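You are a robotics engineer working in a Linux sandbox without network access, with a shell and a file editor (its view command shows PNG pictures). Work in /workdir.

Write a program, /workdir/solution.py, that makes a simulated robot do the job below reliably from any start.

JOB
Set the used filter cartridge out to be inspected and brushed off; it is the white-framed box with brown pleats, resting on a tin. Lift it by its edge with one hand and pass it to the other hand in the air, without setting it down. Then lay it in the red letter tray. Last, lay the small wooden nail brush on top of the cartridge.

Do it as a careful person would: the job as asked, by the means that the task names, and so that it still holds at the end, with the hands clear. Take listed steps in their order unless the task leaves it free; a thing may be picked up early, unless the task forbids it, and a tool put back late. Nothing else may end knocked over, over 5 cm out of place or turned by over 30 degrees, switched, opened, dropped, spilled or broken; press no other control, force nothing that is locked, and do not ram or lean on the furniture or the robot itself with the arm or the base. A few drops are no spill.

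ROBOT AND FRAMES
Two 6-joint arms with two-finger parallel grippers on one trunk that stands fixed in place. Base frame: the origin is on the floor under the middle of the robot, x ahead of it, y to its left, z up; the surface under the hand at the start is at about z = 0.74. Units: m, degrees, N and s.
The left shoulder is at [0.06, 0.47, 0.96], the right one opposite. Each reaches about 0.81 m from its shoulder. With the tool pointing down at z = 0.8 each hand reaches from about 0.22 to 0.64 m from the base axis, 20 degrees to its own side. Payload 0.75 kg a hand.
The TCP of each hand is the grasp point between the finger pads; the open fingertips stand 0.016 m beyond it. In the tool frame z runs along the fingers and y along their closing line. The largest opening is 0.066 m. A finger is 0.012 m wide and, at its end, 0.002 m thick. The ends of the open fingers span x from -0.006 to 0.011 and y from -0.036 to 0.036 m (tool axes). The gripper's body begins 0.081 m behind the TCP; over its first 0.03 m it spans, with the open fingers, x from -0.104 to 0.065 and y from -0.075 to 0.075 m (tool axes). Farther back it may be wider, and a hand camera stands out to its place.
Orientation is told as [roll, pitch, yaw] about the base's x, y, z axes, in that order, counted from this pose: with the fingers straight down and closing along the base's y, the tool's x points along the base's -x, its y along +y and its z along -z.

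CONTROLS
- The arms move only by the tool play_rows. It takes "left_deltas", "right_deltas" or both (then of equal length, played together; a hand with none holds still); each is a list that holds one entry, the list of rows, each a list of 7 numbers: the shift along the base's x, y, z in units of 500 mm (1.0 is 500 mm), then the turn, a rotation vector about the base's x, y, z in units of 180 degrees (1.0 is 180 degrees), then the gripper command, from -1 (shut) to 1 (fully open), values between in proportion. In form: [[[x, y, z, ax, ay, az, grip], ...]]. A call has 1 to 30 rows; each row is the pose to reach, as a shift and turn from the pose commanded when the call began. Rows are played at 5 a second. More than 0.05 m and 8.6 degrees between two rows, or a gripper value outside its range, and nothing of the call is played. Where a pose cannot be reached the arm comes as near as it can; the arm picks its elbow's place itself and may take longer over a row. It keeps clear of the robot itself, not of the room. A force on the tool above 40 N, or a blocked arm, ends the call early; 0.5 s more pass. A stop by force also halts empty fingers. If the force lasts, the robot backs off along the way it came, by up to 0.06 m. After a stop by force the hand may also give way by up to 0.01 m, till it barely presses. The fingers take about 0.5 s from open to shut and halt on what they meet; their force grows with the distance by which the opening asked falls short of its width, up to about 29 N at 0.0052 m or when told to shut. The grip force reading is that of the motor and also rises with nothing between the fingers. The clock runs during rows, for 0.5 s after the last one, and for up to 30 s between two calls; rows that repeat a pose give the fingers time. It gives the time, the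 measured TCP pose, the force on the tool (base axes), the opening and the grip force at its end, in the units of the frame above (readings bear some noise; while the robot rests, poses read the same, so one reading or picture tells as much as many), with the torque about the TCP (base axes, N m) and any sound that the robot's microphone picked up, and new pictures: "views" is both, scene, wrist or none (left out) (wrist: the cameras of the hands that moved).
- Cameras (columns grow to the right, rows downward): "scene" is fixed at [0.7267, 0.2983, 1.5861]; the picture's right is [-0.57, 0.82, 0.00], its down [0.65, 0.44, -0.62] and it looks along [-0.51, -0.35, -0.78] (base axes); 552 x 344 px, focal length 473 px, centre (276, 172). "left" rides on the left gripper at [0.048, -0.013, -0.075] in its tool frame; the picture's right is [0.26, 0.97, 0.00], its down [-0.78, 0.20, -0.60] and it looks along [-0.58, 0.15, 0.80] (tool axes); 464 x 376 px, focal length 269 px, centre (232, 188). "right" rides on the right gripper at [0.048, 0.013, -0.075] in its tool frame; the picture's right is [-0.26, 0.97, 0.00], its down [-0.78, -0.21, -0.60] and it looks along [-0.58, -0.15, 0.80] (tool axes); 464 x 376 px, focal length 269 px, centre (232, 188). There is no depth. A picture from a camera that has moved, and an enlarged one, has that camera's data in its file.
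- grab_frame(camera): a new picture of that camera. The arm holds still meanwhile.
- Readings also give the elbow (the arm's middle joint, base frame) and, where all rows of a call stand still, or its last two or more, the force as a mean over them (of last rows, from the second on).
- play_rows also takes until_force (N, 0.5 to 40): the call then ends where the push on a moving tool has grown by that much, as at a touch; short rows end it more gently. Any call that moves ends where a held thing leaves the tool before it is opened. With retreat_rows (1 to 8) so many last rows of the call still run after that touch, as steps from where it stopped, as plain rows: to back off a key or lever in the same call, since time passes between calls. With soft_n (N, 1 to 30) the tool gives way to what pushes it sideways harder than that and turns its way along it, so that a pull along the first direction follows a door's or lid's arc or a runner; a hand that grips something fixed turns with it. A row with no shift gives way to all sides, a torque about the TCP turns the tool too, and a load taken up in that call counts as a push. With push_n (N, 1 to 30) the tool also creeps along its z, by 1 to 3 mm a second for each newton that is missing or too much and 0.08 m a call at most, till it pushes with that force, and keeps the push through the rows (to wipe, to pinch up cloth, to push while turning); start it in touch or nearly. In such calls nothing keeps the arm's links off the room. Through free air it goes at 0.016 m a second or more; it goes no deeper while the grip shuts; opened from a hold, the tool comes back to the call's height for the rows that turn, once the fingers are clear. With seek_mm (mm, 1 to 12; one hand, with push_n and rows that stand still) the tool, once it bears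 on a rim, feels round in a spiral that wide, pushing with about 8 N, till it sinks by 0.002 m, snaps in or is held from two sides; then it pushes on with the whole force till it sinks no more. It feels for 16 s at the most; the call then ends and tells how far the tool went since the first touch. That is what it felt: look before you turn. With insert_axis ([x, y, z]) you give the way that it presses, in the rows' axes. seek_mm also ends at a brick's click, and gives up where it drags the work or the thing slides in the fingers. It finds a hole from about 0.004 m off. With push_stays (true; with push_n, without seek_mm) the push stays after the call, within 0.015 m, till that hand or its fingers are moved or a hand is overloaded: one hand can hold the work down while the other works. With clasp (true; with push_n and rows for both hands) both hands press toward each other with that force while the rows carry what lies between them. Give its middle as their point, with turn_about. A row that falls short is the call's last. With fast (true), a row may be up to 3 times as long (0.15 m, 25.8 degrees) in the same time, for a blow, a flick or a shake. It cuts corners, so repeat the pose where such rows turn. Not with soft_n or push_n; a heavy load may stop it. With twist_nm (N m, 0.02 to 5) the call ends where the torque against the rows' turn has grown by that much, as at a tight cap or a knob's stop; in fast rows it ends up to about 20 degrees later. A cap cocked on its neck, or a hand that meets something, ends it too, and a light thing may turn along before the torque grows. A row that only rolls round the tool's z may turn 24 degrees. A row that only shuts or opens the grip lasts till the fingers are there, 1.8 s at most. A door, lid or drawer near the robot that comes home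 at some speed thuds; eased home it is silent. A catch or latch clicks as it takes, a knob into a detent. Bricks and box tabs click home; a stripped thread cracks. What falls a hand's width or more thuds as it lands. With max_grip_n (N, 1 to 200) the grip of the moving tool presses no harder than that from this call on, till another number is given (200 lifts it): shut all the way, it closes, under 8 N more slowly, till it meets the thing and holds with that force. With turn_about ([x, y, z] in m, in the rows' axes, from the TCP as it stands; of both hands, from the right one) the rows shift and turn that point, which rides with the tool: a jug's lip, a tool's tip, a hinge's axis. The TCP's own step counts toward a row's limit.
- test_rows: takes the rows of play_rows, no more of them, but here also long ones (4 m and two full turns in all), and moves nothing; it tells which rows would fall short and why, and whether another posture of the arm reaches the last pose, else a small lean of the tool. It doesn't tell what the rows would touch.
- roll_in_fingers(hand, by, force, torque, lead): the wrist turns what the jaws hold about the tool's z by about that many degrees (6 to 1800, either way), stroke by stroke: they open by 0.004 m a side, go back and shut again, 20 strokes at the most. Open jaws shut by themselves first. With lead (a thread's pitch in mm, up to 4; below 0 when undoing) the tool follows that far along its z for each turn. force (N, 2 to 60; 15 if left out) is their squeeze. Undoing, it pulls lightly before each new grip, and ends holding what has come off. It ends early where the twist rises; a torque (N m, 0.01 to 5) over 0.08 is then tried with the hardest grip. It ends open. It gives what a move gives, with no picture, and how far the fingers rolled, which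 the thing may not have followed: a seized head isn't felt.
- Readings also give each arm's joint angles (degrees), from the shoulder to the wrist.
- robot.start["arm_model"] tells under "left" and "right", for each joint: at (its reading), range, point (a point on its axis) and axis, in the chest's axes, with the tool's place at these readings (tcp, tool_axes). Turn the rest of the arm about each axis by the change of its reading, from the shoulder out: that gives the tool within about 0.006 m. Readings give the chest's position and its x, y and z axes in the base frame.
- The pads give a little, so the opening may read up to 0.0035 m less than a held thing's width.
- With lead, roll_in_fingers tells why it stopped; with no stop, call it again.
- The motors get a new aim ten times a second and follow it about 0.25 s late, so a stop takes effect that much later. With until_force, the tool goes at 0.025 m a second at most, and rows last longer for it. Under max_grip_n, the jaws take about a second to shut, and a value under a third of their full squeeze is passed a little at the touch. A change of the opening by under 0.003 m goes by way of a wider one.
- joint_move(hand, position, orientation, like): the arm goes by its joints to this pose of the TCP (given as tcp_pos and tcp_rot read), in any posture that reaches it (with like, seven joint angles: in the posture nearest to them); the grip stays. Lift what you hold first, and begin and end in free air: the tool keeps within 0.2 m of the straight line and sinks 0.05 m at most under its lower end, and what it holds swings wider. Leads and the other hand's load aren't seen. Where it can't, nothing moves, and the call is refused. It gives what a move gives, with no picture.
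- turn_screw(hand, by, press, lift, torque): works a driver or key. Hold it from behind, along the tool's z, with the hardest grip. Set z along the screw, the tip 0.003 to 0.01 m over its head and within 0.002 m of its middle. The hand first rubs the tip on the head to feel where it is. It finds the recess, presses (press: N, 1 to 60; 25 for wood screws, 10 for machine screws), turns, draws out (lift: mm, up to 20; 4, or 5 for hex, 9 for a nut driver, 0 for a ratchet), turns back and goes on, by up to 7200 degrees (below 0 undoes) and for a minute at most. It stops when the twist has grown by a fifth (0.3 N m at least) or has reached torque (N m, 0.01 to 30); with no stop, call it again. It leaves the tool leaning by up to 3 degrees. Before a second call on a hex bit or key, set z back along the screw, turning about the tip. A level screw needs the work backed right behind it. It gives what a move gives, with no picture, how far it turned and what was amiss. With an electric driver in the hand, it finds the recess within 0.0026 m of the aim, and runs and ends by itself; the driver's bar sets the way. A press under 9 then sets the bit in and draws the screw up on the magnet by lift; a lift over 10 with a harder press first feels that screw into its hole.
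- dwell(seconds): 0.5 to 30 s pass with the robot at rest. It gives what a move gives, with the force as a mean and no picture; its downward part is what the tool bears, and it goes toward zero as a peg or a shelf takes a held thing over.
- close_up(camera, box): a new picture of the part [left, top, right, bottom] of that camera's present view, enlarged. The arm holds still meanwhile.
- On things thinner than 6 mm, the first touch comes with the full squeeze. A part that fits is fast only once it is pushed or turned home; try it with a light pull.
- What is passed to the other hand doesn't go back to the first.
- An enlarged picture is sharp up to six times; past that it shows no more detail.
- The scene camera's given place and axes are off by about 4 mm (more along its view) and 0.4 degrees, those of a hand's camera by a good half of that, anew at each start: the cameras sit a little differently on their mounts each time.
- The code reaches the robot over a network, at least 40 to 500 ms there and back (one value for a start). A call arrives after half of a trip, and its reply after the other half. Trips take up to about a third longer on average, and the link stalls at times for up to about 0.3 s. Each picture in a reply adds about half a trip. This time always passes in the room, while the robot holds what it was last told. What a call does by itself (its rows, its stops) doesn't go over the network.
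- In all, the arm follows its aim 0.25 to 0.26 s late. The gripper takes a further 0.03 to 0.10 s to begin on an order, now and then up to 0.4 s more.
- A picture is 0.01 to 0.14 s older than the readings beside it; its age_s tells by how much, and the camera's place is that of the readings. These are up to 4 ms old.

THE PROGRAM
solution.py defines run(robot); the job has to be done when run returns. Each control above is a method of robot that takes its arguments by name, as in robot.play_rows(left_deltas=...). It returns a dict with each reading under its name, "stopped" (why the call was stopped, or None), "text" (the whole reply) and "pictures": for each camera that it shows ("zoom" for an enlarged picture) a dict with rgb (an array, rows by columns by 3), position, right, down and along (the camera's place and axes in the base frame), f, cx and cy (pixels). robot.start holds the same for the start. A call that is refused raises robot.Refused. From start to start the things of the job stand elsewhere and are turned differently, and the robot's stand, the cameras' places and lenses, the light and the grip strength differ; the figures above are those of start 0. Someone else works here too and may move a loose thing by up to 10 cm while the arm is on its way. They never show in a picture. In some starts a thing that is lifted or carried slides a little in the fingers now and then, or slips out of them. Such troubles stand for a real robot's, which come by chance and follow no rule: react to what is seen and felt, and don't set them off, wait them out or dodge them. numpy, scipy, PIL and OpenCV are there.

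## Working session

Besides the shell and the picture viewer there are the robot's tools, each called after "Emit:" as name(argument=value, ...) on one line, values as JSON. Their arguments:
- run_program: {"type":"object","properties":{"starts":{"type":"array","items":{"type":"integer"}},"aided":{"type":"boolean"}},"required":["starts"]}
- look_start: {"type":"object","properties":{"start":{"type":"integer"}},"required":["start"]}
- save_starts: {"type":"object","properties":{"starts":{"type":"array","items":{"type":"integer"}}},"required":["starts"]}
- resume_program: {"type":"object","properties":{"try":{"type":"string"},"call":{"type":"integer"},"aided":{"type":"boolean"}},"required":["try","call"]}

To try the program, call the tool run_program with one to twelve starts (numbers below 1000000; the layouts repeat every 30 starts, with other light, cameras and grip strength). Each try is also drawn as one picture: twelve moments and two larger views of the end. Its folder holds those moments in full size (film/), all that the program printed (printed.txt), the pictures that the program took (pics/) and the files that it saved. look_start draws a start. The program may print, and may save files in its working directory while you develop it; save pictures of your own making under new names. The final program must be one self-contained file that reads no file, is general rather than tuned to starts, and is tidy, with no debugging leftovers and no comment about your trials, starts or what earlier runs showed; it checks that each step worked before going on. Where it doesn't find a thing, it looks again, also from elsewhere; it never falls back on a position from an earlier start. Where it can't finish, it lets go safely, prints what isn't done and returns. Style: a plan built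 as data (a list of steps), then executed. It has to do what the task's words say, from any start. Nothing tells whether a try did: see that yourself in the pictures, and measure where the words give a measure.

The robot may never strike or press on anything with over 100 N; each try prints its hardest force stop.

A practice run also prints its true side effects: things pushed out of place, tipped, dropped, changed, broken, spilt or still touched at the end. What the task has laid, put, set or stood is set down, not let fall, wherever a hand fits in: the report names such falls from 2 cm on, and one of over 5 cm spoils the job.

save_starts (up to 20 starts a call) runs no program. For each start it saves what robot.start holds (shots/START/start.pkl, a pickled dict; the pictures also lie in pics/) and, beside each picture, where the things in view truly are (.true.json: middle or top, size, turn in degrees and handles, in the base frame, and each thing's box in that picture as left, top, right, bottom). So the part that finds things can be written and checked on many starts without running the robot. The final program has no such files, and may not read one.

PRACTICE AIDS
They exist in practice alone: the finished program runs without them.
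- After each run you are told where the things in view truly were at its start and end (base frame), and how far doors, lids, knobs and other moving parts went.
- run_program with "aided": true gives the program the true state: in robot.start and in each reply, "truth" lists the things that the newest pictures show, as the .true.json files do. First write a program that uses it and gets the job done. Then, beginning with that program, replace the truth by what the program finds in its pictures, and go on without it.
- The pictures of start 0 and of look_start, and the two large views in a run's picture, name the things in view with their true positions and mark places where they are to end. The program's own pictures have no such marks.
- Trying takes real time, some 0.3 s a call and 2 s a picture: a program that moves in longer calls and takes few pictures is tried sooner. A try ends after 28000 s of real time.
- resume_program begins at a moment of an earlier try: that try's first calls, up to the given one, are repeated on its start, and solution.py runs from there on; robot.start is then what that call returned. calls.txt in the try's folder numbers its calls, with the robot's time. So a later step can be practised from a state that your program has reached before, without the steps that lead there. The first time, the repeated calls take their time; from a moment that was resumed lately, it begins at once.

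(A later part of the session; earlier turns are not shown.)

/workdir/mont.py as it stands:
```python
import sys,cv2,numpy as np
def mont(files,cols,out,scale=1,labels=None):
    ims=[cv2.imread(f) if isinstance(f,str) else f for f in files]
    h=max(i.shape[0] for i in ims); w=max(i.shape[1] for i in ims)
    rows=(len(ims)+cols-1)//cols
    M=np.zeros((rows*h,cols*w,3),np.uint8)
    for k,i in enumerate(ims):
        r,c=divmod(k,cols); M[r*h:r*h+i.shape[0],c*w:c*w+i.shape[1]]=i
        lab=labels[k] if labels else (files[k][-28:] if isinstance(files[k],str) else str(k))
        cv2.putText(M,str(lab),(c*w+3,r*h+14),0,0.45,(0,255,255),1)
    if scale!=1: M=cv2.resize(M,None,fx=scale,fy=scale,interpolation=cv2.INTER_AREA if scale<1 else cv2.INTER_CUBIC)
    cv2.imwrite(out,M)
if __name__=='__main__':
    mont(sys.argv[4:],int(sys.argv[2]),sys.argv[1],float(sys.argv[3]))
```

View /workdir/v/s0.png

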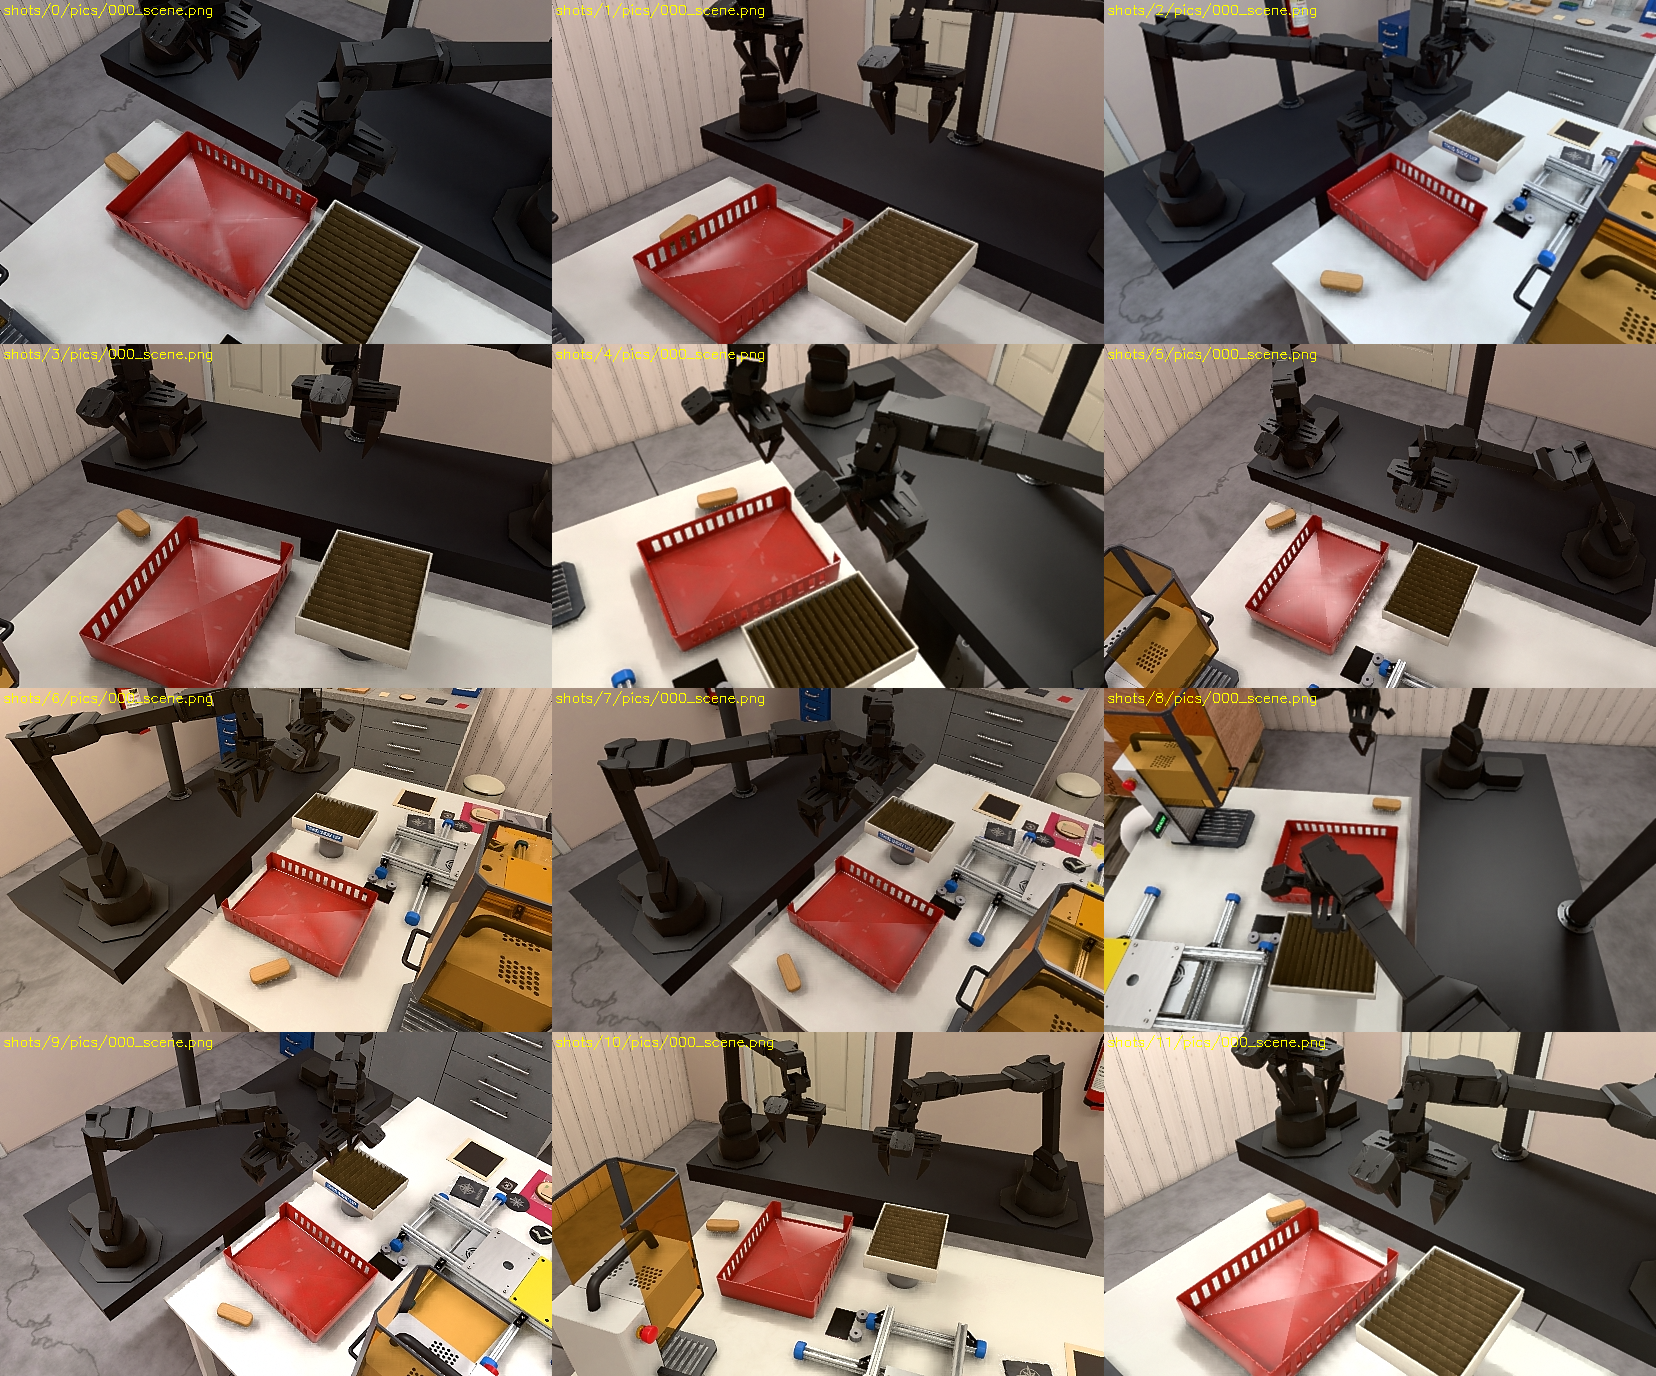

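View /workdir/v/s1.png

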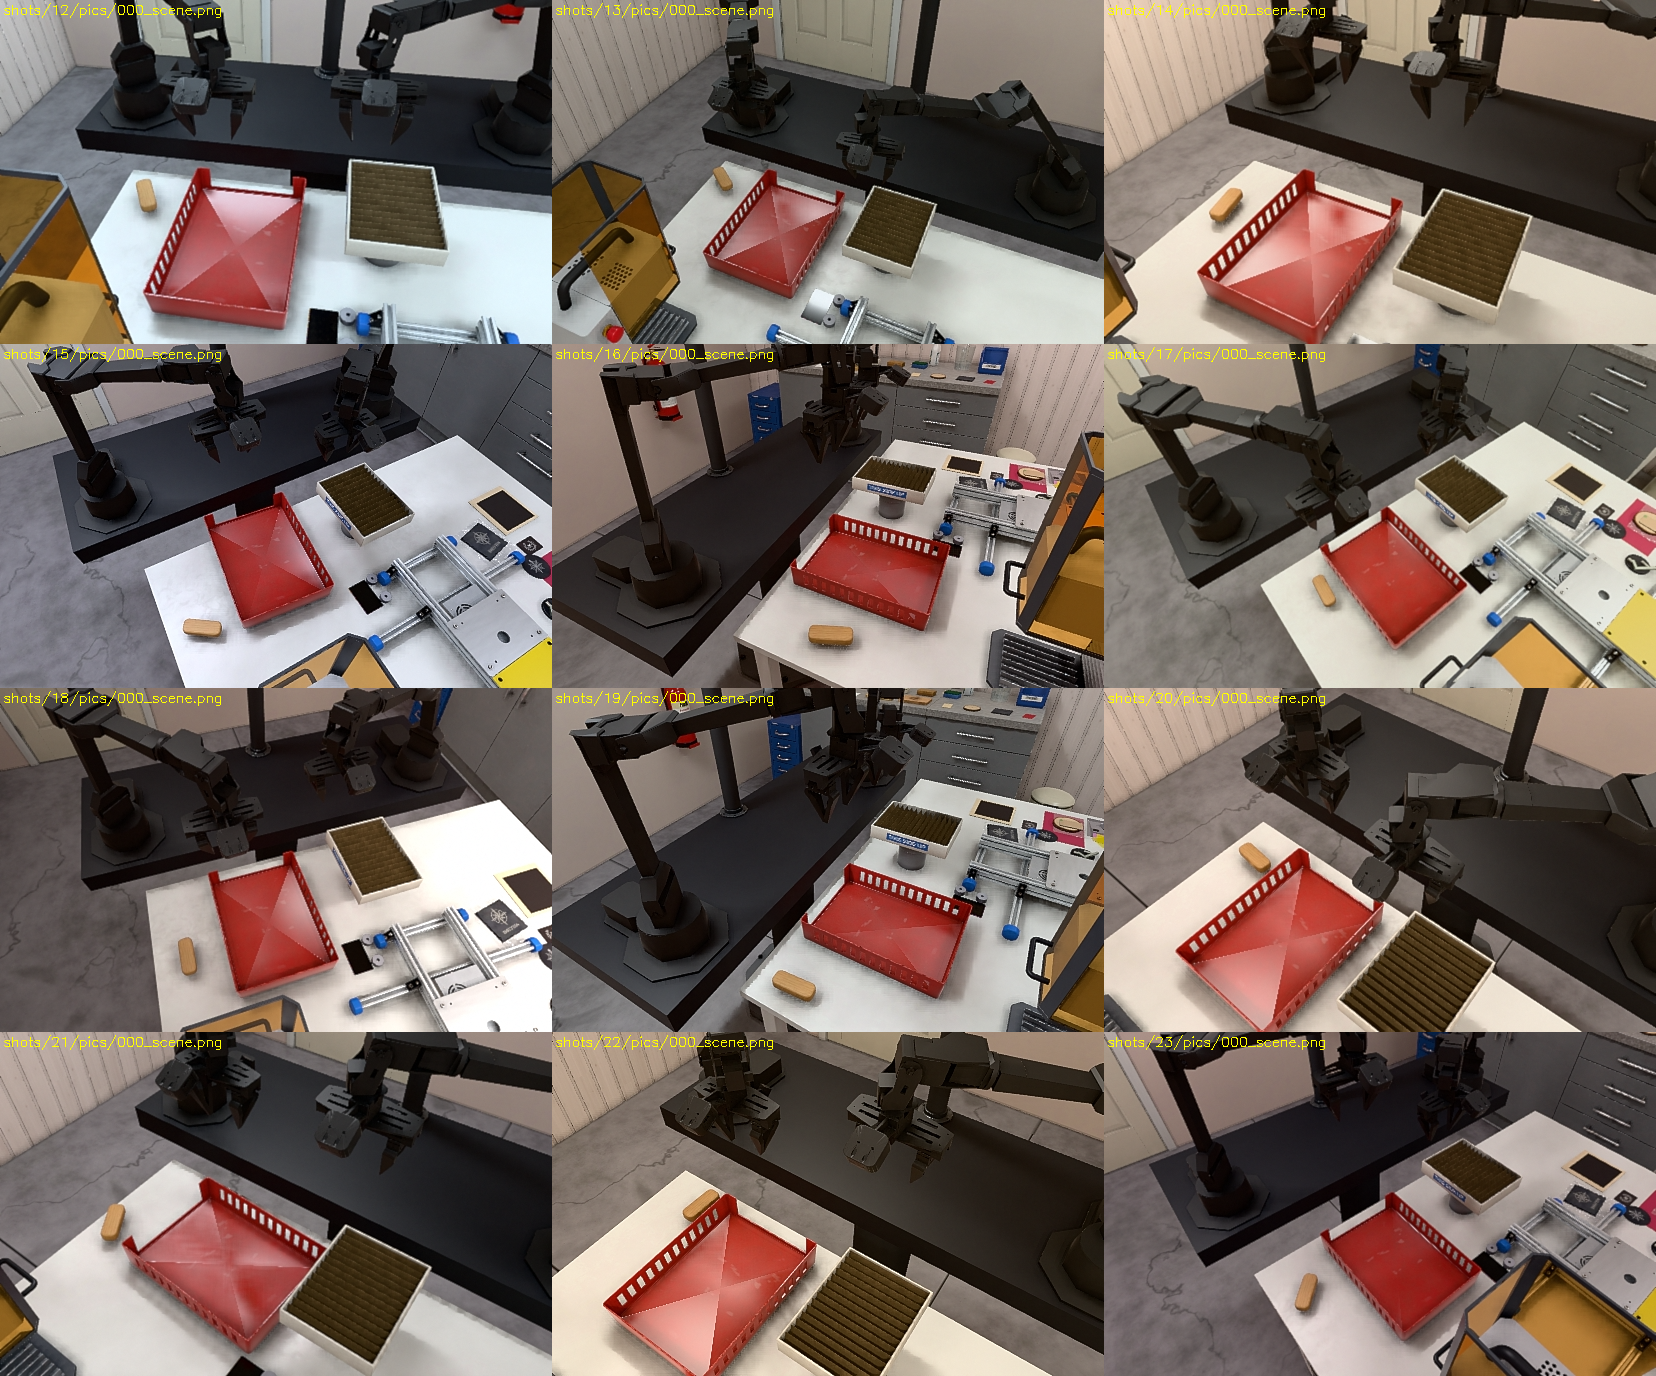

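View /workdir/v/s2.png

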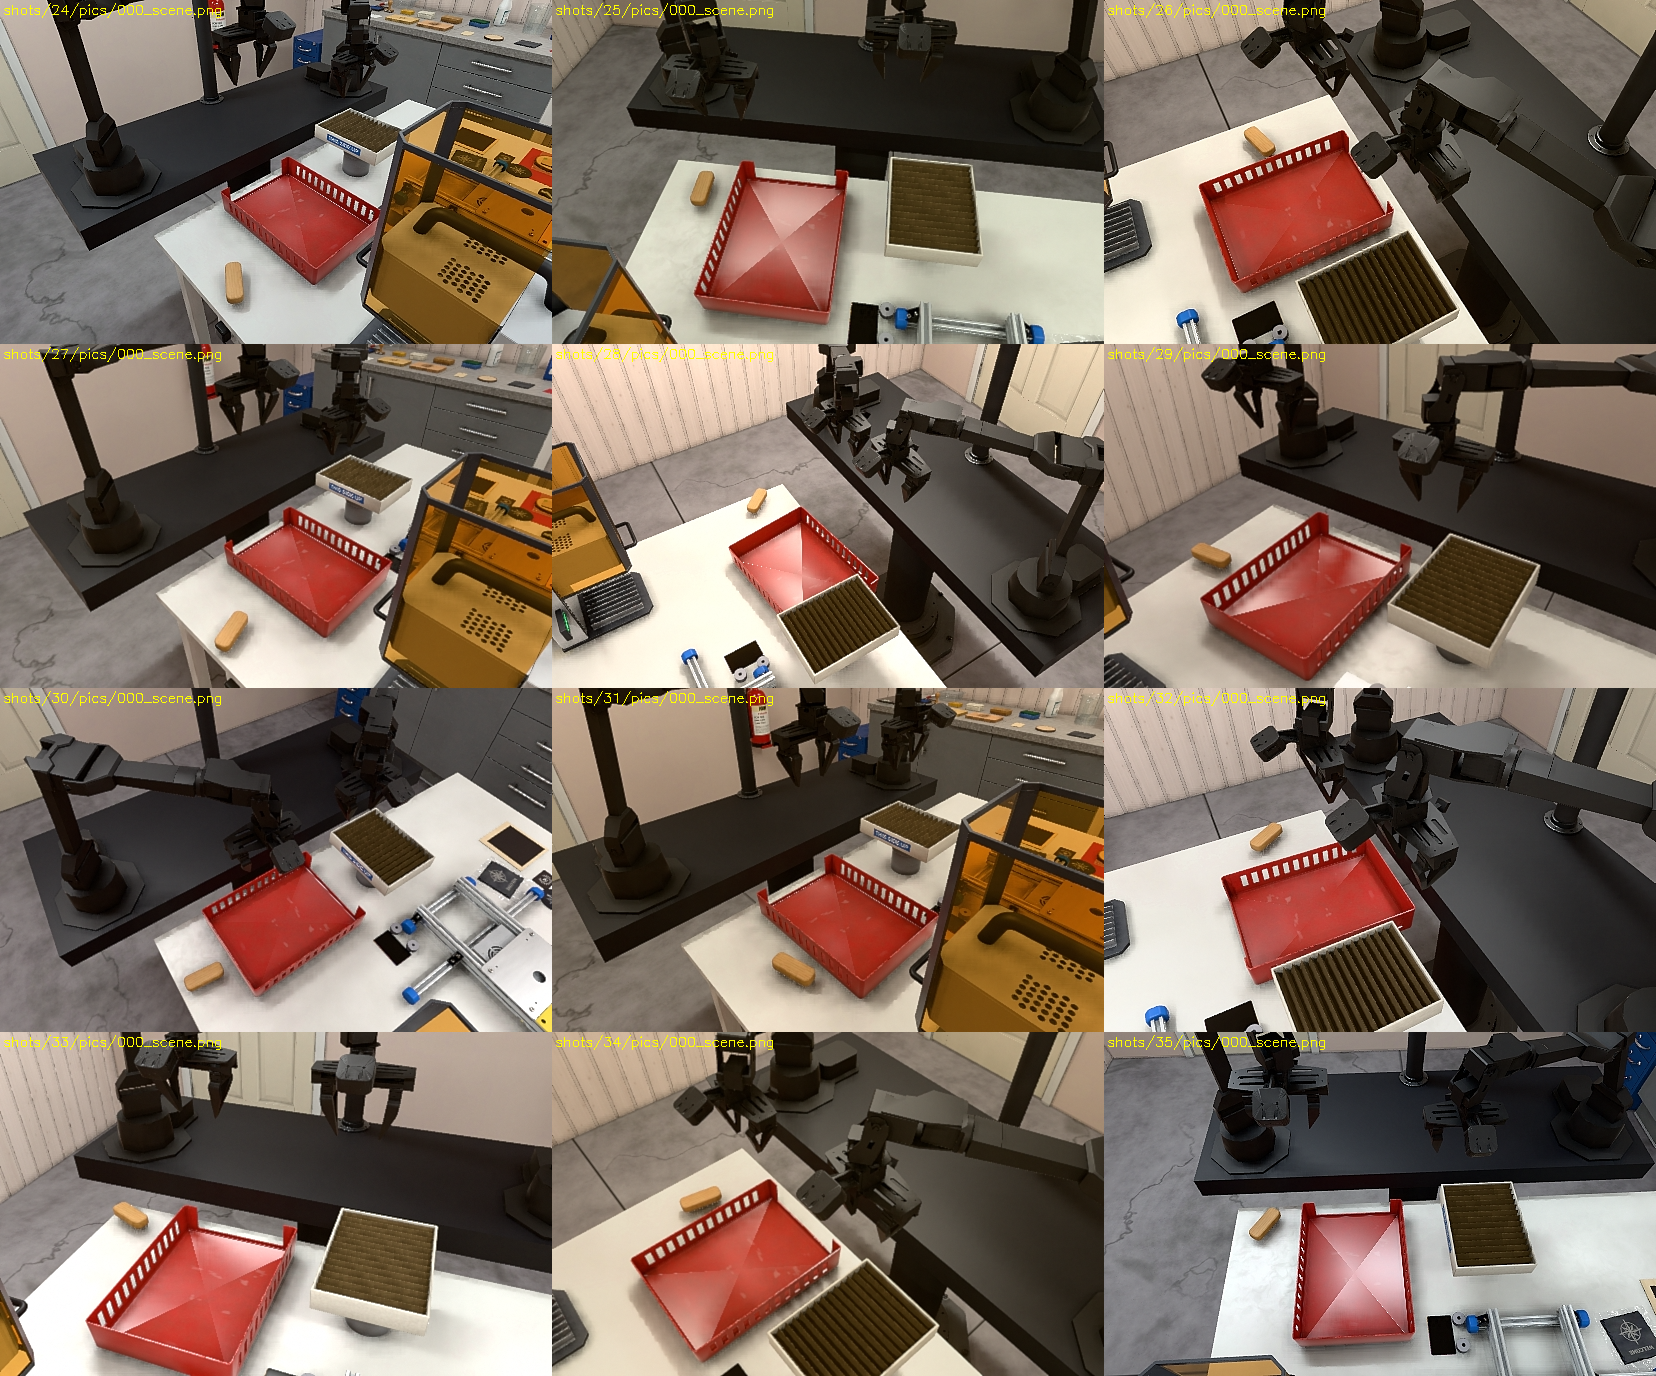

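```bash
cd /workdir; mkdir -p dev; cat > dev/lib0.py <<'E'
import numpy as np, cv2, pickle
from scipy.spatial.transform import Rotation as Rot
np.set_printoptions(precision=4,suppress=True,linewidth=160)
R0=np.diag([-1.,1,-1])
def rpy2R(r): return Rot.from_euler('xyz',r,degrees=True).as_matrix()@R0
def R2rpy(R): return Rot.from_matrix(R@R0).as_euler('xyz',degrees=True)
class Bot:
    def __init__(s,robot):
        s.r=robot; s.last=robot.start; s.grip={'left':1.,'right':1.}; s.log=[]
    def pose(s,h): return np.array(s.last[h+'_tcp_pos']), rpy2R(s.last[h+'_tcp_rot'])
    def show(s,h,tag=''):
        l=s.last
        print(tag,h,'t',l['time'],'p',l[h+'_tcp_pos'],'r',l[h+'_tcp_rot'],'F',l[h+'_contact_force'],'T',l[h+'_ft_torque'],'o',l[h+'_opening'],'g',l[h+'_grip_force'],'q',l[h+'_joint angles'],'stop',l['stopped'])
    def rows(s,h,p,R,step=0.03,astep=7,hold=1):
        p0,Rc=s.pose(h)
        d=np.asarray(p)-p0 if p is not None else np.zeros(3)
        w=Rot.from_matrix(R@Rc.T).as_rotvec(degrees=True) if R is not None else np.zeros(3)
        n=int(max(1,np.ceil(np.linalg.norm(d)/step),np.ceil(np.linalg.norm(w)/astep)))
        return [[*(d*min(k,n)/n/0.5),*(w*min(k,n)/n/180),s.grip[h]] for k in range(1,n+1+hold)]
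    def move(s,h,p=None,R=None,grip=None,step=0.03,astep=7,hold=1,**kw):
        if grip is not None: s.grip[h]=grip
        rows=s.rows(h,p,R,step,astep,hold)
        s.last=s.r.play_rows(**{h+'_deltas':[[[float(x) for x in r] for r in rows[:30]]]},**kw)
        return s.last
def truth(d,name):
    for t in d['truth']:
        if t['name']==name: return t
E
cat > dev/e1.py <<'E'
def run(robot):
    b=Bot(robot)
    print(robot.start.keys())
    print(robot.start['truth'])
    c=np.array(truth(robot.start,'used filter cassette')['centre'])
    sc=robot.start['pictures']['scene']
    def proj(P,p):
        d=np.array(p)-P['position']; return np.array([P['cx']+P['f']*d@P['right']/(d@P['along']),P['cy']+P['f']*d@P['down']/(d@P['along'])])
    u=proj(sc,c)
    z=robot.close_up(camera='scene',box=[int(u[0]-100),int(u[1]-70),int(u[0]+100),int(min(u[1]+70,344))])
    print(z.keys(), z['text'], {k:(v if k!='rgb' else v.shape) for k,v in z['pictures']['zoom'].items()})
    g=robot.grab_frame(camera='left'); print(g.keys(), g['text'])
    # probe the top of the cartridge with shut fingers
    R=rpy2R([0,0,90])
    b.move('right',[0.3,-0.35,1.1]); b.show('right')
    b.move('left',c+[0,0,0.07],R,grip=-1,views='both'); print(b.last['text'])
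    for dx in [0,0.005,0.010,0.015]:
        b.move('left',c+[dx,0,0.05],R); b.show('left','above')
        b.move('left',c+[dx,0,0.05],R); b.show('left','above')
        b.move('left',c+[dx,0,0.0],R,step=0.004,until_force=4,views='both'); b.show('left','probe'); 
        if dx==0: print(b.last['text'])
        b.move('left',c+[dx,0,0.06],R); b.show('left','up')
    b.move('left',c+[0,0.15,0.15],rpy2R([-30,0,0]),grip=1,views='both'); b.show('left')
    b.move('left',c+[0,0.17,0.0],rpy2R([-90,0,0]),grip=1,views='both'); b.show('left')
    b.move('left',c+[0,0.15,0.0],rpy2R([-90,0,0]),grip=1,views='both'); b.show('left')
    b.move('left',c+[0,0.12,0.0],rpy2R([-90,0,0]),grip=1,views='both'); b.show('left')
    b.move('left',c+[0,0.06,0.0],rpy2R([-90,0,0]),grip=1,step=0.01,views='both'); b.show('left')
    b.move('left',grip=-1,hold=4,views='both'); b.show('left')
    b.move('left',c+[0,0.06,0.08],step=0.01,views='both'); b.show('left')
    print(b.last['truth'])
    b.last=robot.dwell(seconds=2); b.show('left'); print(b.last['text'])
E
cat dev/lib0.py dev/e1.py > solution.py
```

```text
(no output)
```

Emit:
run_program(starts=[1], aided=true)

```text
start 1: the program ran to its end; ended at 46 s after 28 calls; force stops 0; side effects: filter pad used is still touched; picture: runs/003_start1/film.png
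truly, at the start (base frame, m): used filter cassette middle [0.37, 0.15, 0.87], turned -90.0 degrees; offcut tray top [0.41, -0.15, 0.744], turned -90.0 degrees; nail brush middle [0.446, -0.331, 0.757], turned 13.0 degrees; key ring tin middle [0.37, 0.15, 0.78], turned -90.0 degrees; letter tray middle [0.41, -0.15, 0.772], turned -90.0 degrees; metal card middle [0.569, 0.041, 0.743], turned -90.0 degrees
truly, at the end (base frame, m): used filter cassette middle [0.374, 0.148, 0.931], turned -90.0 degrees; offcut tray top [0.41, -0.15, 0.744], turned -90.0 degrees; nail brush middle [0.446, -0.331, 0.757], turned 13.0 degrees; lid middle [0.371, 0.147, 0.828], turned -90.0 degrees; key ring tin middle [0.371, 0.147, 0.78], turned -90.0 degrees; letter tray middle [0.41, -0.15, 0.772], turned -90.0 degrees
ne
 left t 36.1 p [0.372, 0.2704, 0.8707] r [-90.4, -0.1, -0.1] F [-2.8, 1.9, 6.1] T [-0.36, 0.05, -0.2] o 0.0658 g 0.2 q [0.0, 38.3, 0.0, 126.3, 90.0, 90.5, -74.8] stop None
 left t 38.6 p [0.3682, 0.2103, 0.8684] r [-89.6, -0.1, 0.0] F [-11.2, 3.5, 8.5] T [-0.33, -0.05, -0.24] o 0.0658 g 0.1 q [11.0, 38.3, 0.0, 126.0, 100.5, 86.7, -74.7] stop None
 left t 40.7 p [0.3686, 0.2099, 0.8686] r [-89.7, -0.2, 0.0] F [-8.8, 3.4, 7.8] T [-0.26, 0.01, -0.06] o 0.0402 g 22.1 q [11.1, 38.3, 0.0, 125.9, 100.5, 86.7, -74.8] stop None
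 left t 43.5 p [0.3724, 0.2092, 0.9362] r [-89.0, 1.4, -0.1] F [12.9, -2.8, -14.7] T [-0.27, 0.03, -0.07] o 0.0398 g 21.2 q [11.0, 25.2, 0.0, 127.6, 99.2, 84.2, -61.8] stop None
[{'name': 'used filter cassette', 'centre': [0.375, 0.147, 0.931], 'size': [0.17, 0.22, 0.04], 'yaw': -90.0, 'tilt': 1, 'foot_top_z': [0.909, 0.954]}, {'name': 'offcut tray', 'top': [0.41, -0.15, 0.744], 'size': [0.24, 0.33], 'yaw': -90.0}, {'name': 'nail brush', 'centre': [0.446, -0.331, 0.757], 'size': [0.095, 0.036, 0.034], 'yaw': 13.0, 'tilt': 0, 'foot_top_z': [0.74, 0.774]}, {'name': 'lid', 'centre': [0.371, 0.147, 0.828], 'size': [0.091, 0.091, 0.044], 'yaw': -90.0, 'tilt': 0, 'foot_top_z': [0.806, 0.85], 'handles': [[0.371, 0.147, 0.845]]}, {'name': 'key ring tin', 'centre': [0.371, 0.147, 0.78], 'size': [0.086, 0.086, 0.08], 'yaw': -90.0, 'tilt': 0, 'foot_top_z': [0.74, 0.82]}, {'name': 'letter tray', 'centre': [0.41, -0.15, 0.772], 'size': [0.255, 0.345, 0.065], 'yaw': -90.0, 'tilt': 0, 'foot_top_z': [0.74, 0.805]}]
 left t 46.4 p [0.3719, 0.2093, 0.9362] r [-89.0, 1.4, -0.1] F [10.8, -1.5, -13.0] T [-0.24, 0.01, -0.04] o 0.0398 g 22.0 q [11.0, 25.1, 0.0, 127.7, 99.2, 84.1, -61.8] stop None
time: 46.4
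left_tcp_pos: [0.3719, 0.2093, 0.9362]
left_tcp_rot: [-89.0, 1.4, -0.1]
left_contact_force: [10.8, -1.5, -13.0]
left_mean force: [11.68, -2.24, -14.32]
left_ft_torque: [-0.24, 0.01, -0.04]
left_opening: 0.0398
left_grip_force: 22.0
left_joint angles: [11.0, 25.1, 0.0, 127.7, 99.2, 84.1, -61.8]
left_elbow: [0.2368, 0.434, 1.2041]
right_tcp_pos: [0.3016, -0.3493, 1.1005]
right_tcp_rot: [-0.2, 0.9, -0.2]
right_contact_force: [0.9, 0.1, -0.4]
right_mean force: [0.51, 0.22, 0.14]
right_ft_torque: [-0.04, 0.03, -0.03]
right_opening: 0.0659
right_grip_force: 0.2
right_joint angles: [26.4, -15.9, 0.0, 99.1, 0.2, 97.7, 26.6]
right_elbow: [0.0396, -0.4799, 1.2638]
chest position: [0.0001, 0.0001, 0.9599]
chest axes: [[1.0, 0.0, 0.0], [0.0, 1.0, 0.0], [0.0, 0.0, 1.0]]
```

```bash
cd /workdir/runs/003_start1; ls . pics film; cut -c1-420 printed.txt | head -90; cat calls.txt | cut -c1-150 | head
```

```text
.:
calls.txt
film
film.png
pics
printed.txt
solution.py

film:
00_0s.png
01_6s.png
02_10s.png
03_21s.png
04_25s.png
05_31s.png
06_33s.png
07_35s.png
08_36s.png
09_41s.png
10_44s.png
11_46s.png

pics:
000_left.json
000_left.png
000_right.json
000_right.png
000_scene.json
000_scene.png
001_zoom.json
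001_zoom.png
002_left.json
002_left.png
004_left.json
004_left.png
004_scene.json
004_scene.png
007_left.json
007_left.png
007_scene.json
007_scene.png
011_left.json
011_left.png
011_scene.json
011_scene.png
015_left.json
015_left.png
015_scene.json
015_scene.png
019_left.json
019_left.png
019_scene.json
019_scene.png
021_left.json
021_left.png
021_scene.json
021_scene.png
022_left.json
022_left.png
022_scene.json
022_scene.png
023_left.json
023_left.png
023_scene.json
023_scene.png
024_left.json
024_left.png
024_scene.json
024_scene.png
025_left.json
025_left.png
025_scene.json
025_scene.png
026_left.json
026_left.png
026_scene.json
026_scene.png
027_left.json
027_left.png
027_scene.json
027_scene.png
dict_keys(['stopped', 'text', 'time', 'left_tcp_pos', 'left_tcp_rot', 'left_contact_force', 'left_ft_torque', 'left_opening', 'left_grip_force', 'left_joint angles', 'left_elbow', 'right_tcp_pos', 'right_tcp_rot', 'right_contact_force', 'right_ft_torque', 'right_opening', 'right_grip_force', 'right_joint angles', 'right_elbow', 'chest position', 'chest axes', 'truth', 'pictures', 'arm_model'])
[{'name': 'used filter cassette', 'centre': [0.37, 0.15, 0.87], 'size': [0.17, 0.22, 0.04], 'yaw': -90.0, 'tilt': 0, 'foot_top_z': [0.85, 0.89]}, {'name': 'offcut tray', 'top': [0.41, -0.15, 0.744], 'size': [0.24, 0.33], 'yaw': -90.0}, {'name': 'nail brush', 'centre': [0.446, -0.331, 0.757], 'size': [0.095, 0.036, 0.034], 'yaw': 13.0, 'tilt': 0, 'foot_top_z': [0.74, 0.774]}, {'name': 'key ring tin', 'centre': [0.37, 
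dict_keys(['stopped', 'text', '2.46 times; it has an f, cx and cy of its own', 'truth', 'pictures']) 2.46 times; it has an f, cx and cy of its own {'position': array([0.8752, 0.4359, 1.347 ]), 'right': array([-0.6405,  0.7679,  0.    ]), 'down': array([ 0.3723,  0.3105, -0.8746]), 'along': array([-0.6716, -0.5602, -0.4848]), 'f': 1161.2, 'cx': 111.4, 'cy': -49.1, 'age_s': 0.045, 'rgb': (344, 552, 3)}
dict_keys(['stopped', 'text', 'taken', 'truth', 'pictures']) taken
 right t 2.6 p [0.3024, -0.3483, 1.1013] r [-0.4, 0.7, 0.0] F [11.2, 5.9, 7.7] T [0.05, -0.32, -0.06] o 0.0659 g 0.0 q [26.6, -15.7, 0.0, 98.8, 0.0, 97.7, 26.6] stop None
time: 6.2
left_tcp_pos: [0.3688, 0.1501, 0.9476]
left_tcp_rot: [-1.0, -0.7, 89.5]
left_contact_force: [1.6, -2.4, 6.0]
left_ft_torque: [0.24, 0.2, -0.05]
left_opening: 0.0002
left_grip_force: 17.4
left_joint angles: [46.5, 19.0, 0.0, 85.9, -1.2, 74.9, 136.3]
left_elbow: [0.1632, 0.3577, 1.2237]
right_tcp_pos: [0.3019, -0.3488, 1.1009]
right_tcp_rot: [-0.4, 0.8, -0.1]
right_contact_force: [8.3, 4.5, 3.8]
right_ft_torque: [0.02, -0.28, -0.07]
right_opening: 0.0659
right_grip_force: 0.0
right_joint angles: [26.6, -15.7, 0.0, 98.9, 0.0, 97.7, 26.6]
right_elbow: [0.0396, -0.4799, 1.2638]
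left joints allow a turn about the tool's z of: [310.0, -30.0]
chest position: [0.0001, 0.0001, 0.9599]
chest axes: [[1.0, 0.0, 0.0], [0.0, 1.0, 0.0], [0.0, 0.0, 1.0]]
above left t 7.5 p [0.37, 0.1503, 0.9197] r [0.1, -0.4, 90.4] F [3.0, -3.4, 7.0] T [0.35, 0.16, -0.04] o 0.0002 g 17.3 q [46.0, 21.1, 0.0, 88.2, -0.2, 71.0, 136.4] stop None
above left t 8.5 p [0.3703, 0.1504, 0.917] r [0.2, 0.1, 90.4] F [4.2, -5.3, 6.4] T [0.36, 0.19, 0.02] o 0.0002 g 16.8 q [45.8, 21.1, 0.0, 88.8, 0.3, 70.2, 136.0] stop None
probe left t 10.4 p [0.3705, 0.1501, 0.9072] r [0.0, 0.4, 90.0] F [-1.6, 1.6, -0.6] T [-0.29, -0.36, -0.04] o 0.0002 g 17.1 q [45.7, 21.6, 0.0, 90.0, 0.3, 68.1, 135.6] stop stopped in row 6 (left hand): the force on the tool changed by as much as was asked; the commanded pose now lies on the row's line, as far along as the tool got
time: 10.4
left_tcp_pos: [0.3705, 0.1501, 0.9072]
left_tcp_rot: [0.0, 0.4, 90.0]
left_contact_force: [-1.6, 1.6, -0.6]
left_ft_torque: [-0.29, -0.36, -0.04]
left_opening: 0.0002
left_grip_force: 17.1
left_joint angles: [45.7, 21.6, 0.0, 90.0, 0.3, 68.1, 135.6]
left_elbow: [0.1749, 0.3507, 1.2182]
right_tcp_pos: [0.3015, -0.349, 1.1006]
right_tcp_rot: [-0.3, 0.9, -0.1]
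right_contact_force: [1.8, 1.8, 2.7]
right_ft_torque: [-0.16, 0.16, -0.04]
right_opening: 0.0659
right_grip_force: 0.1
right_joint angles: [26.5, -15.8, 0.0, 99.0, 0.1, 97.8, 26.6]
right_elbow: [0.0396, -0.4799, 1.2638]
left joints allow a turn about the tool's z of: [310.0, -40.0]
chest position: [-0.0, 0.0001, 0.9599]
chest axes: [[1.0, 0.0, 0.0001], [0.0, 1.0, 0.0001], [-0.0001, -0.0001, 1.0]]
stopped in row 6 (left hand): the force on the tool changed by as much as was asked; the commanded pose now lies on the row's line, as far along as the tool got
up left t 11.7 p [0.3682, 0.1533, 0.9206] r [1.4, -1.6, 90.0] F [-3.1, 5.0, -7.9] T [-0.35, -0.21, 0.04] o 0.0002 g 18.1 q [45.8, 21.5, 0.0, 87.4, -0.1, 73.3, 135.8] stop None
above left t 12.8 p [0.3746, 0.1491, 0.9224] r [0.1, 0.0, 90.0] F [3.2, -4.0, -2.9] T [0.35, 0.18, -0.02] o 0.0002 g 17.3 q [45.5, 21.5, 0.0, 87.1, 0.1, 71.5, 135.5] stop None
above left t 13.8 p [0.3765, 0.148, 0.9223] r [-0.4, 0.3, 90.0] F [10.2, -10.9, 1.6] T [0.25, 0.36, 0.06] o 0.0002 g 17.6 q [45.5, 21.5, 0.0, 87.1, 0.0, 70.9, 135.5] stop None
probe left t 16.0 p [0.3759, 0.1487, 0.9119] r [-0.9, 0.9, 90.0] F [-3.2, 1.6, -3.5] T [-0.27, -0.35, 0.0] o 0.0002 g 17.4 q [45.5, 21.5, 0.0, 89.2, 0.0, 68.0, 135.5] stop stopped in row 7 (left hand): the force on the tool changed by as much as was asked; the commanded pose now lies on the row's line, as far along as the tool got
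up left t 17.2 p [0.3728, 0.1519, 0.924] r [0.8, -0.8, 90.0] F [-6.1, 5.1, -8.4] T [-0.3, -0.26, 0.02] o 0.0002 g 16.6 q [45.5, 21.4, 0.0, 86.8, 0.0, 72.8, 135.5] stop None
above left t 18.3 p [0.3793, 0.1502, 0.9264] r [-0.3, 0.1, 90.1] F [-10.0, 8.6, -2.4] T [0.2, 0.37, 0.08] o 0.0002 g 17.1 q [45.1, 21.4, 0.0, 86.3, -0.1, 71.9, 135.2] stop None
above left t 19.4 p [0.3816, 0.1488, 0.9263] r [-0.8, 0.7, 89.7] F [-6.5, 4.0, 3.4] T [0.37, 0.24, 0.01] o 0.0002 g 17.5 q [45.0, 21.5, 0.0, 86.3, 0.0, 71.2, 134.6] stop None
probe left t 20.7 p [0.3813, 0.1493, 0.923] r [-0.4, 0.4, 89.7] F [-10.5, 9.4, -5.0] T [-0.24, -0.37, 0.04] o 0.0002 g 17.3 q [44.9, 21.8, 0.0, 86.3, 0.0, 71.2, 134.6] stop stopped in row 3 (left hand): the force on the tool changed by as much as was asked; the commanded pose now lies on the row's line, as far along as the tool got
up left t 22.0 p [0.3803, 0.1504, 0.9295] r [0.3, -0.3, 89.9] F [-10.3, 9.9, -5.6] T [-0.27, -0.35, -0.06] o 0.0002 g 16.4 q [44.9, 21.8, 0.0, 85.0, 0.0, 73.5, 134.7] stop None
above left t 23.2 p [0.3861, 0.1485, 0.9292] r [-0.6, 0.7, 90.3] F [-4.2, 2.8, 2.2] T [0.27, 0.17, 0.0] o 0.0002 g 17.6 q [44.5, 22.0, 0.0, 84.9, 0.1, 72.1, 134.7] stop None
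above left t 24.3 p [0.386, 0.1487, 0.9203] r [0.0, 0.1, 89.9] F [-1.5, 1.1, 5.0] T [0.01, -0.01, 0.05] o 0.0002 g 17.2 q [44.5, 23.0, 0.0, 85.1, 0.1, 71.8, 134.3] stop None
probe left t 25.4 p [0.3849, 0.15, 0.918] r [0.3, -0.2, 89.9] F [-9.4, 8.7, -6.0] T [-0.19, -0.33, 0.02] o 0.0002 g 17.5 q [44.5, 23.1, 0.0, 85.3, 0.1, 71.9, 134.3] stop stopped in row 2 (left hand): the force on the tool changed by as much as was asked; the commanded pose now lies on the row's line, as far along as the tool got
up left t 26.7 p [0.3838, 0.1514, 0.9249] r [1.0, -1.0, 89.9] F [-3.7, 2.8, -5.2] T [-0.13, -0.04, 0.02] o 0.0002 g 17.5 q [44.5, 23.1, 0.0, 84.0, 0.0, 74.3, 134.3] stop None
 left t 30.5 p [0.3727, 0.2983, 1.022] r [-31.1, 3.8, -0.7] F [-1.0, -1.4, -9.6] T [0.04, -0.33, 0.21] o 0.0658 g 0.0 q [11.9, -3.6, 0.0, 107.2, 32.3, 75.9, 4.3] stop None
 left t 33.4 p [0.3669, 0.3183, 0.8828] r [-90.0, -0.4, 2.0] F [-10.8, -2.6, 7.3] T [0.45, 0.07, 0.02] o 0.0658 g 0.0 q [-9.1, 35.1, 0.0, 128.9, 83.1, 91.9, -74.6] stop None
 left t 34.6 p [0.3707, 0.3019, 0.8707] r [-90.5, 0.0, -0.1] F [-9.7, 1.0, 8.9] T [-0.35, 0.0, -0.26] o 0.0658 g 0.0 q [-5.8, 38.4, 0.0, 126.3, 84.4, 92.0, -74.7] stop None
 left t 36.1 p [0.372, 0.2704, 0.8707] r [-90.4, -0.1, -0.1] F [-2.8, 1.9, 6.1] T [-0.36, 0.05, -0.2] o 0.0658 g 0.2 q [0.0, 38.3, 0.0, 126.3, 90.0, 90.5, -74.8] stop None
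 left t 38.6 p [0.3682, 0.2103, 0.8684] r [-89.6, -0.1, 0.0] F [-11.2, 3.5, 8.5] T [-0.33, -0.05, -0.24] o 0.0658 g 0.1 q [11.0, 38.3, 0.0, 126.0, 100.5, 86.7, -74.7] stop None
 left t 40.7 p [0.3686, 0.2099, 0.8686] r [-89.7, -0.2, 0.0] F [-8.8, 3.4, 7.8] T [-0.26, 0.01, -0.06] o 0.0402 g 22.1 q [11.1, 38.3, 0.0, 125.9, 100.5, 86.7, -74.8] stop None
 left t 43.5 p [0.3724, 0.2092, 0.9362] r [-89.0, 1.4, -0.1] F [12.9, -2.8, -14.7] T [-0.27, 0.03, -0.07] o 0.0398 g 21.2 q [11.0, 25.2, 0.0, 127.6, 99.2, 84.2, -61.8] stop None
[{'name': 'used filter cassette', 'centre': [0.375, 0.147, 0.931], 'size': [0.17, 0.22, 0.04], 'yaw': -90.0, 'tilt': 1, 'foot_top_z': [0.909, 0.954]}, {'name': 'offcut tray', 'top': [0.41, -0.15, 0.744], 'size': [0.24, 0.33], 'yaw': -90.0}, {'name': 'nail brush', 'centre': [0.446, -0.331, 0.757], 'size': [0.095, 0.036, 0.034], 'yaw': 13.0, 'tilt': 0, 'foot_top_z': [0.74, 0.774]}, {'name': 'lid', 'centre': [0.371, 0.1
 left t 46.4 p [0.3719, 0.2093, 0.9362] r [-89.0, 1.4, -0.1] F [10.8, -1.5, -13.0] T [-0.24, 0.01, -0.04] o 0.0398 g 22.0 q [11.0, 25.1, 0.0, 127.7, 99.2, 84.1, -61.8] stop None
time: 46.4
left_tcp_pos: [0.3719, 0.2093, 0.9362]
left_tcp_rot: [-89.0, 1.4, -0.1]
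left_contact_force: [10.8, -1.5, -13.0]
left_mean force: [11.68, -2.24, -14.32]
left_ft_torque: [-0.24, 0.01, -0.04]
left_opening: 0.0398
left_grip_force: 22.0
left_joint angles: [11.0, 25.1, 0.0, 127.7, 99.2, 84.1, -61.8]
left_elbow: [0.2368, 0.434, 1.2041]
right_tcp_pos: [0.3016, -0.3493, 1.1005]
right_tcp_rot: [-0.2, 0.9, -0.2]
right_contact_force: [0.9, 0.1, -0.4]
right_mean force: [0.51, 0.22, 0.14]
right_ft_torque: [-0.04, 0.03, -0.03]
right_opening: 0.0659
right_grip_force: 0.2
right_joint angles: [26.4, -15.9, 0.0, 99.1, 0.2, 97.7, 26.6]
right_elbow: [0.0396, -0.4799, 1.2638]
1 0.1 s close_up
2 0.4 s grab_frame
3 2.6 s play_rows
4 6.2 s play_rows
5 7.5 s play_rows
6 8.5 s play_rows
7 10.4 s play_rows
8 11.7 s play_rows
9 12.8 s play_rows
10 13.8 s play_rows
```

View /workdir/runs/003_start1/film.png

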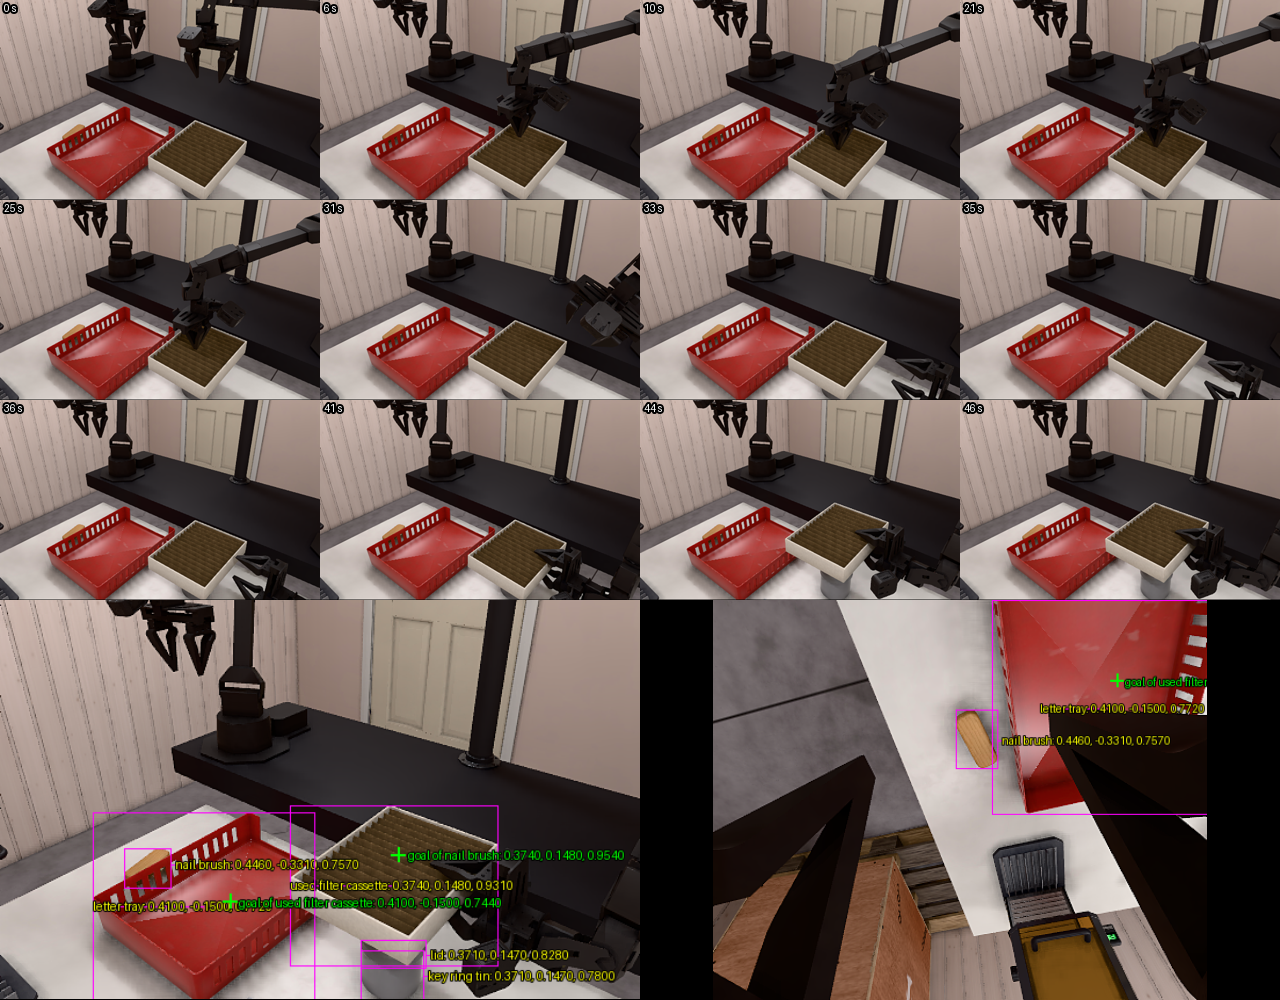

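```bash
cd /workdir; P=runs/003_start1/pics; python3 mont.py v/a.png 3 1 $P/001_zoom.png $P/007_left.png $P/021_left.png $P/022_left.png $P/023_left.png $P/024_left.png $P/025_left.png $P/026_left.png $P/027_left.png
```

```text
(no output)
```

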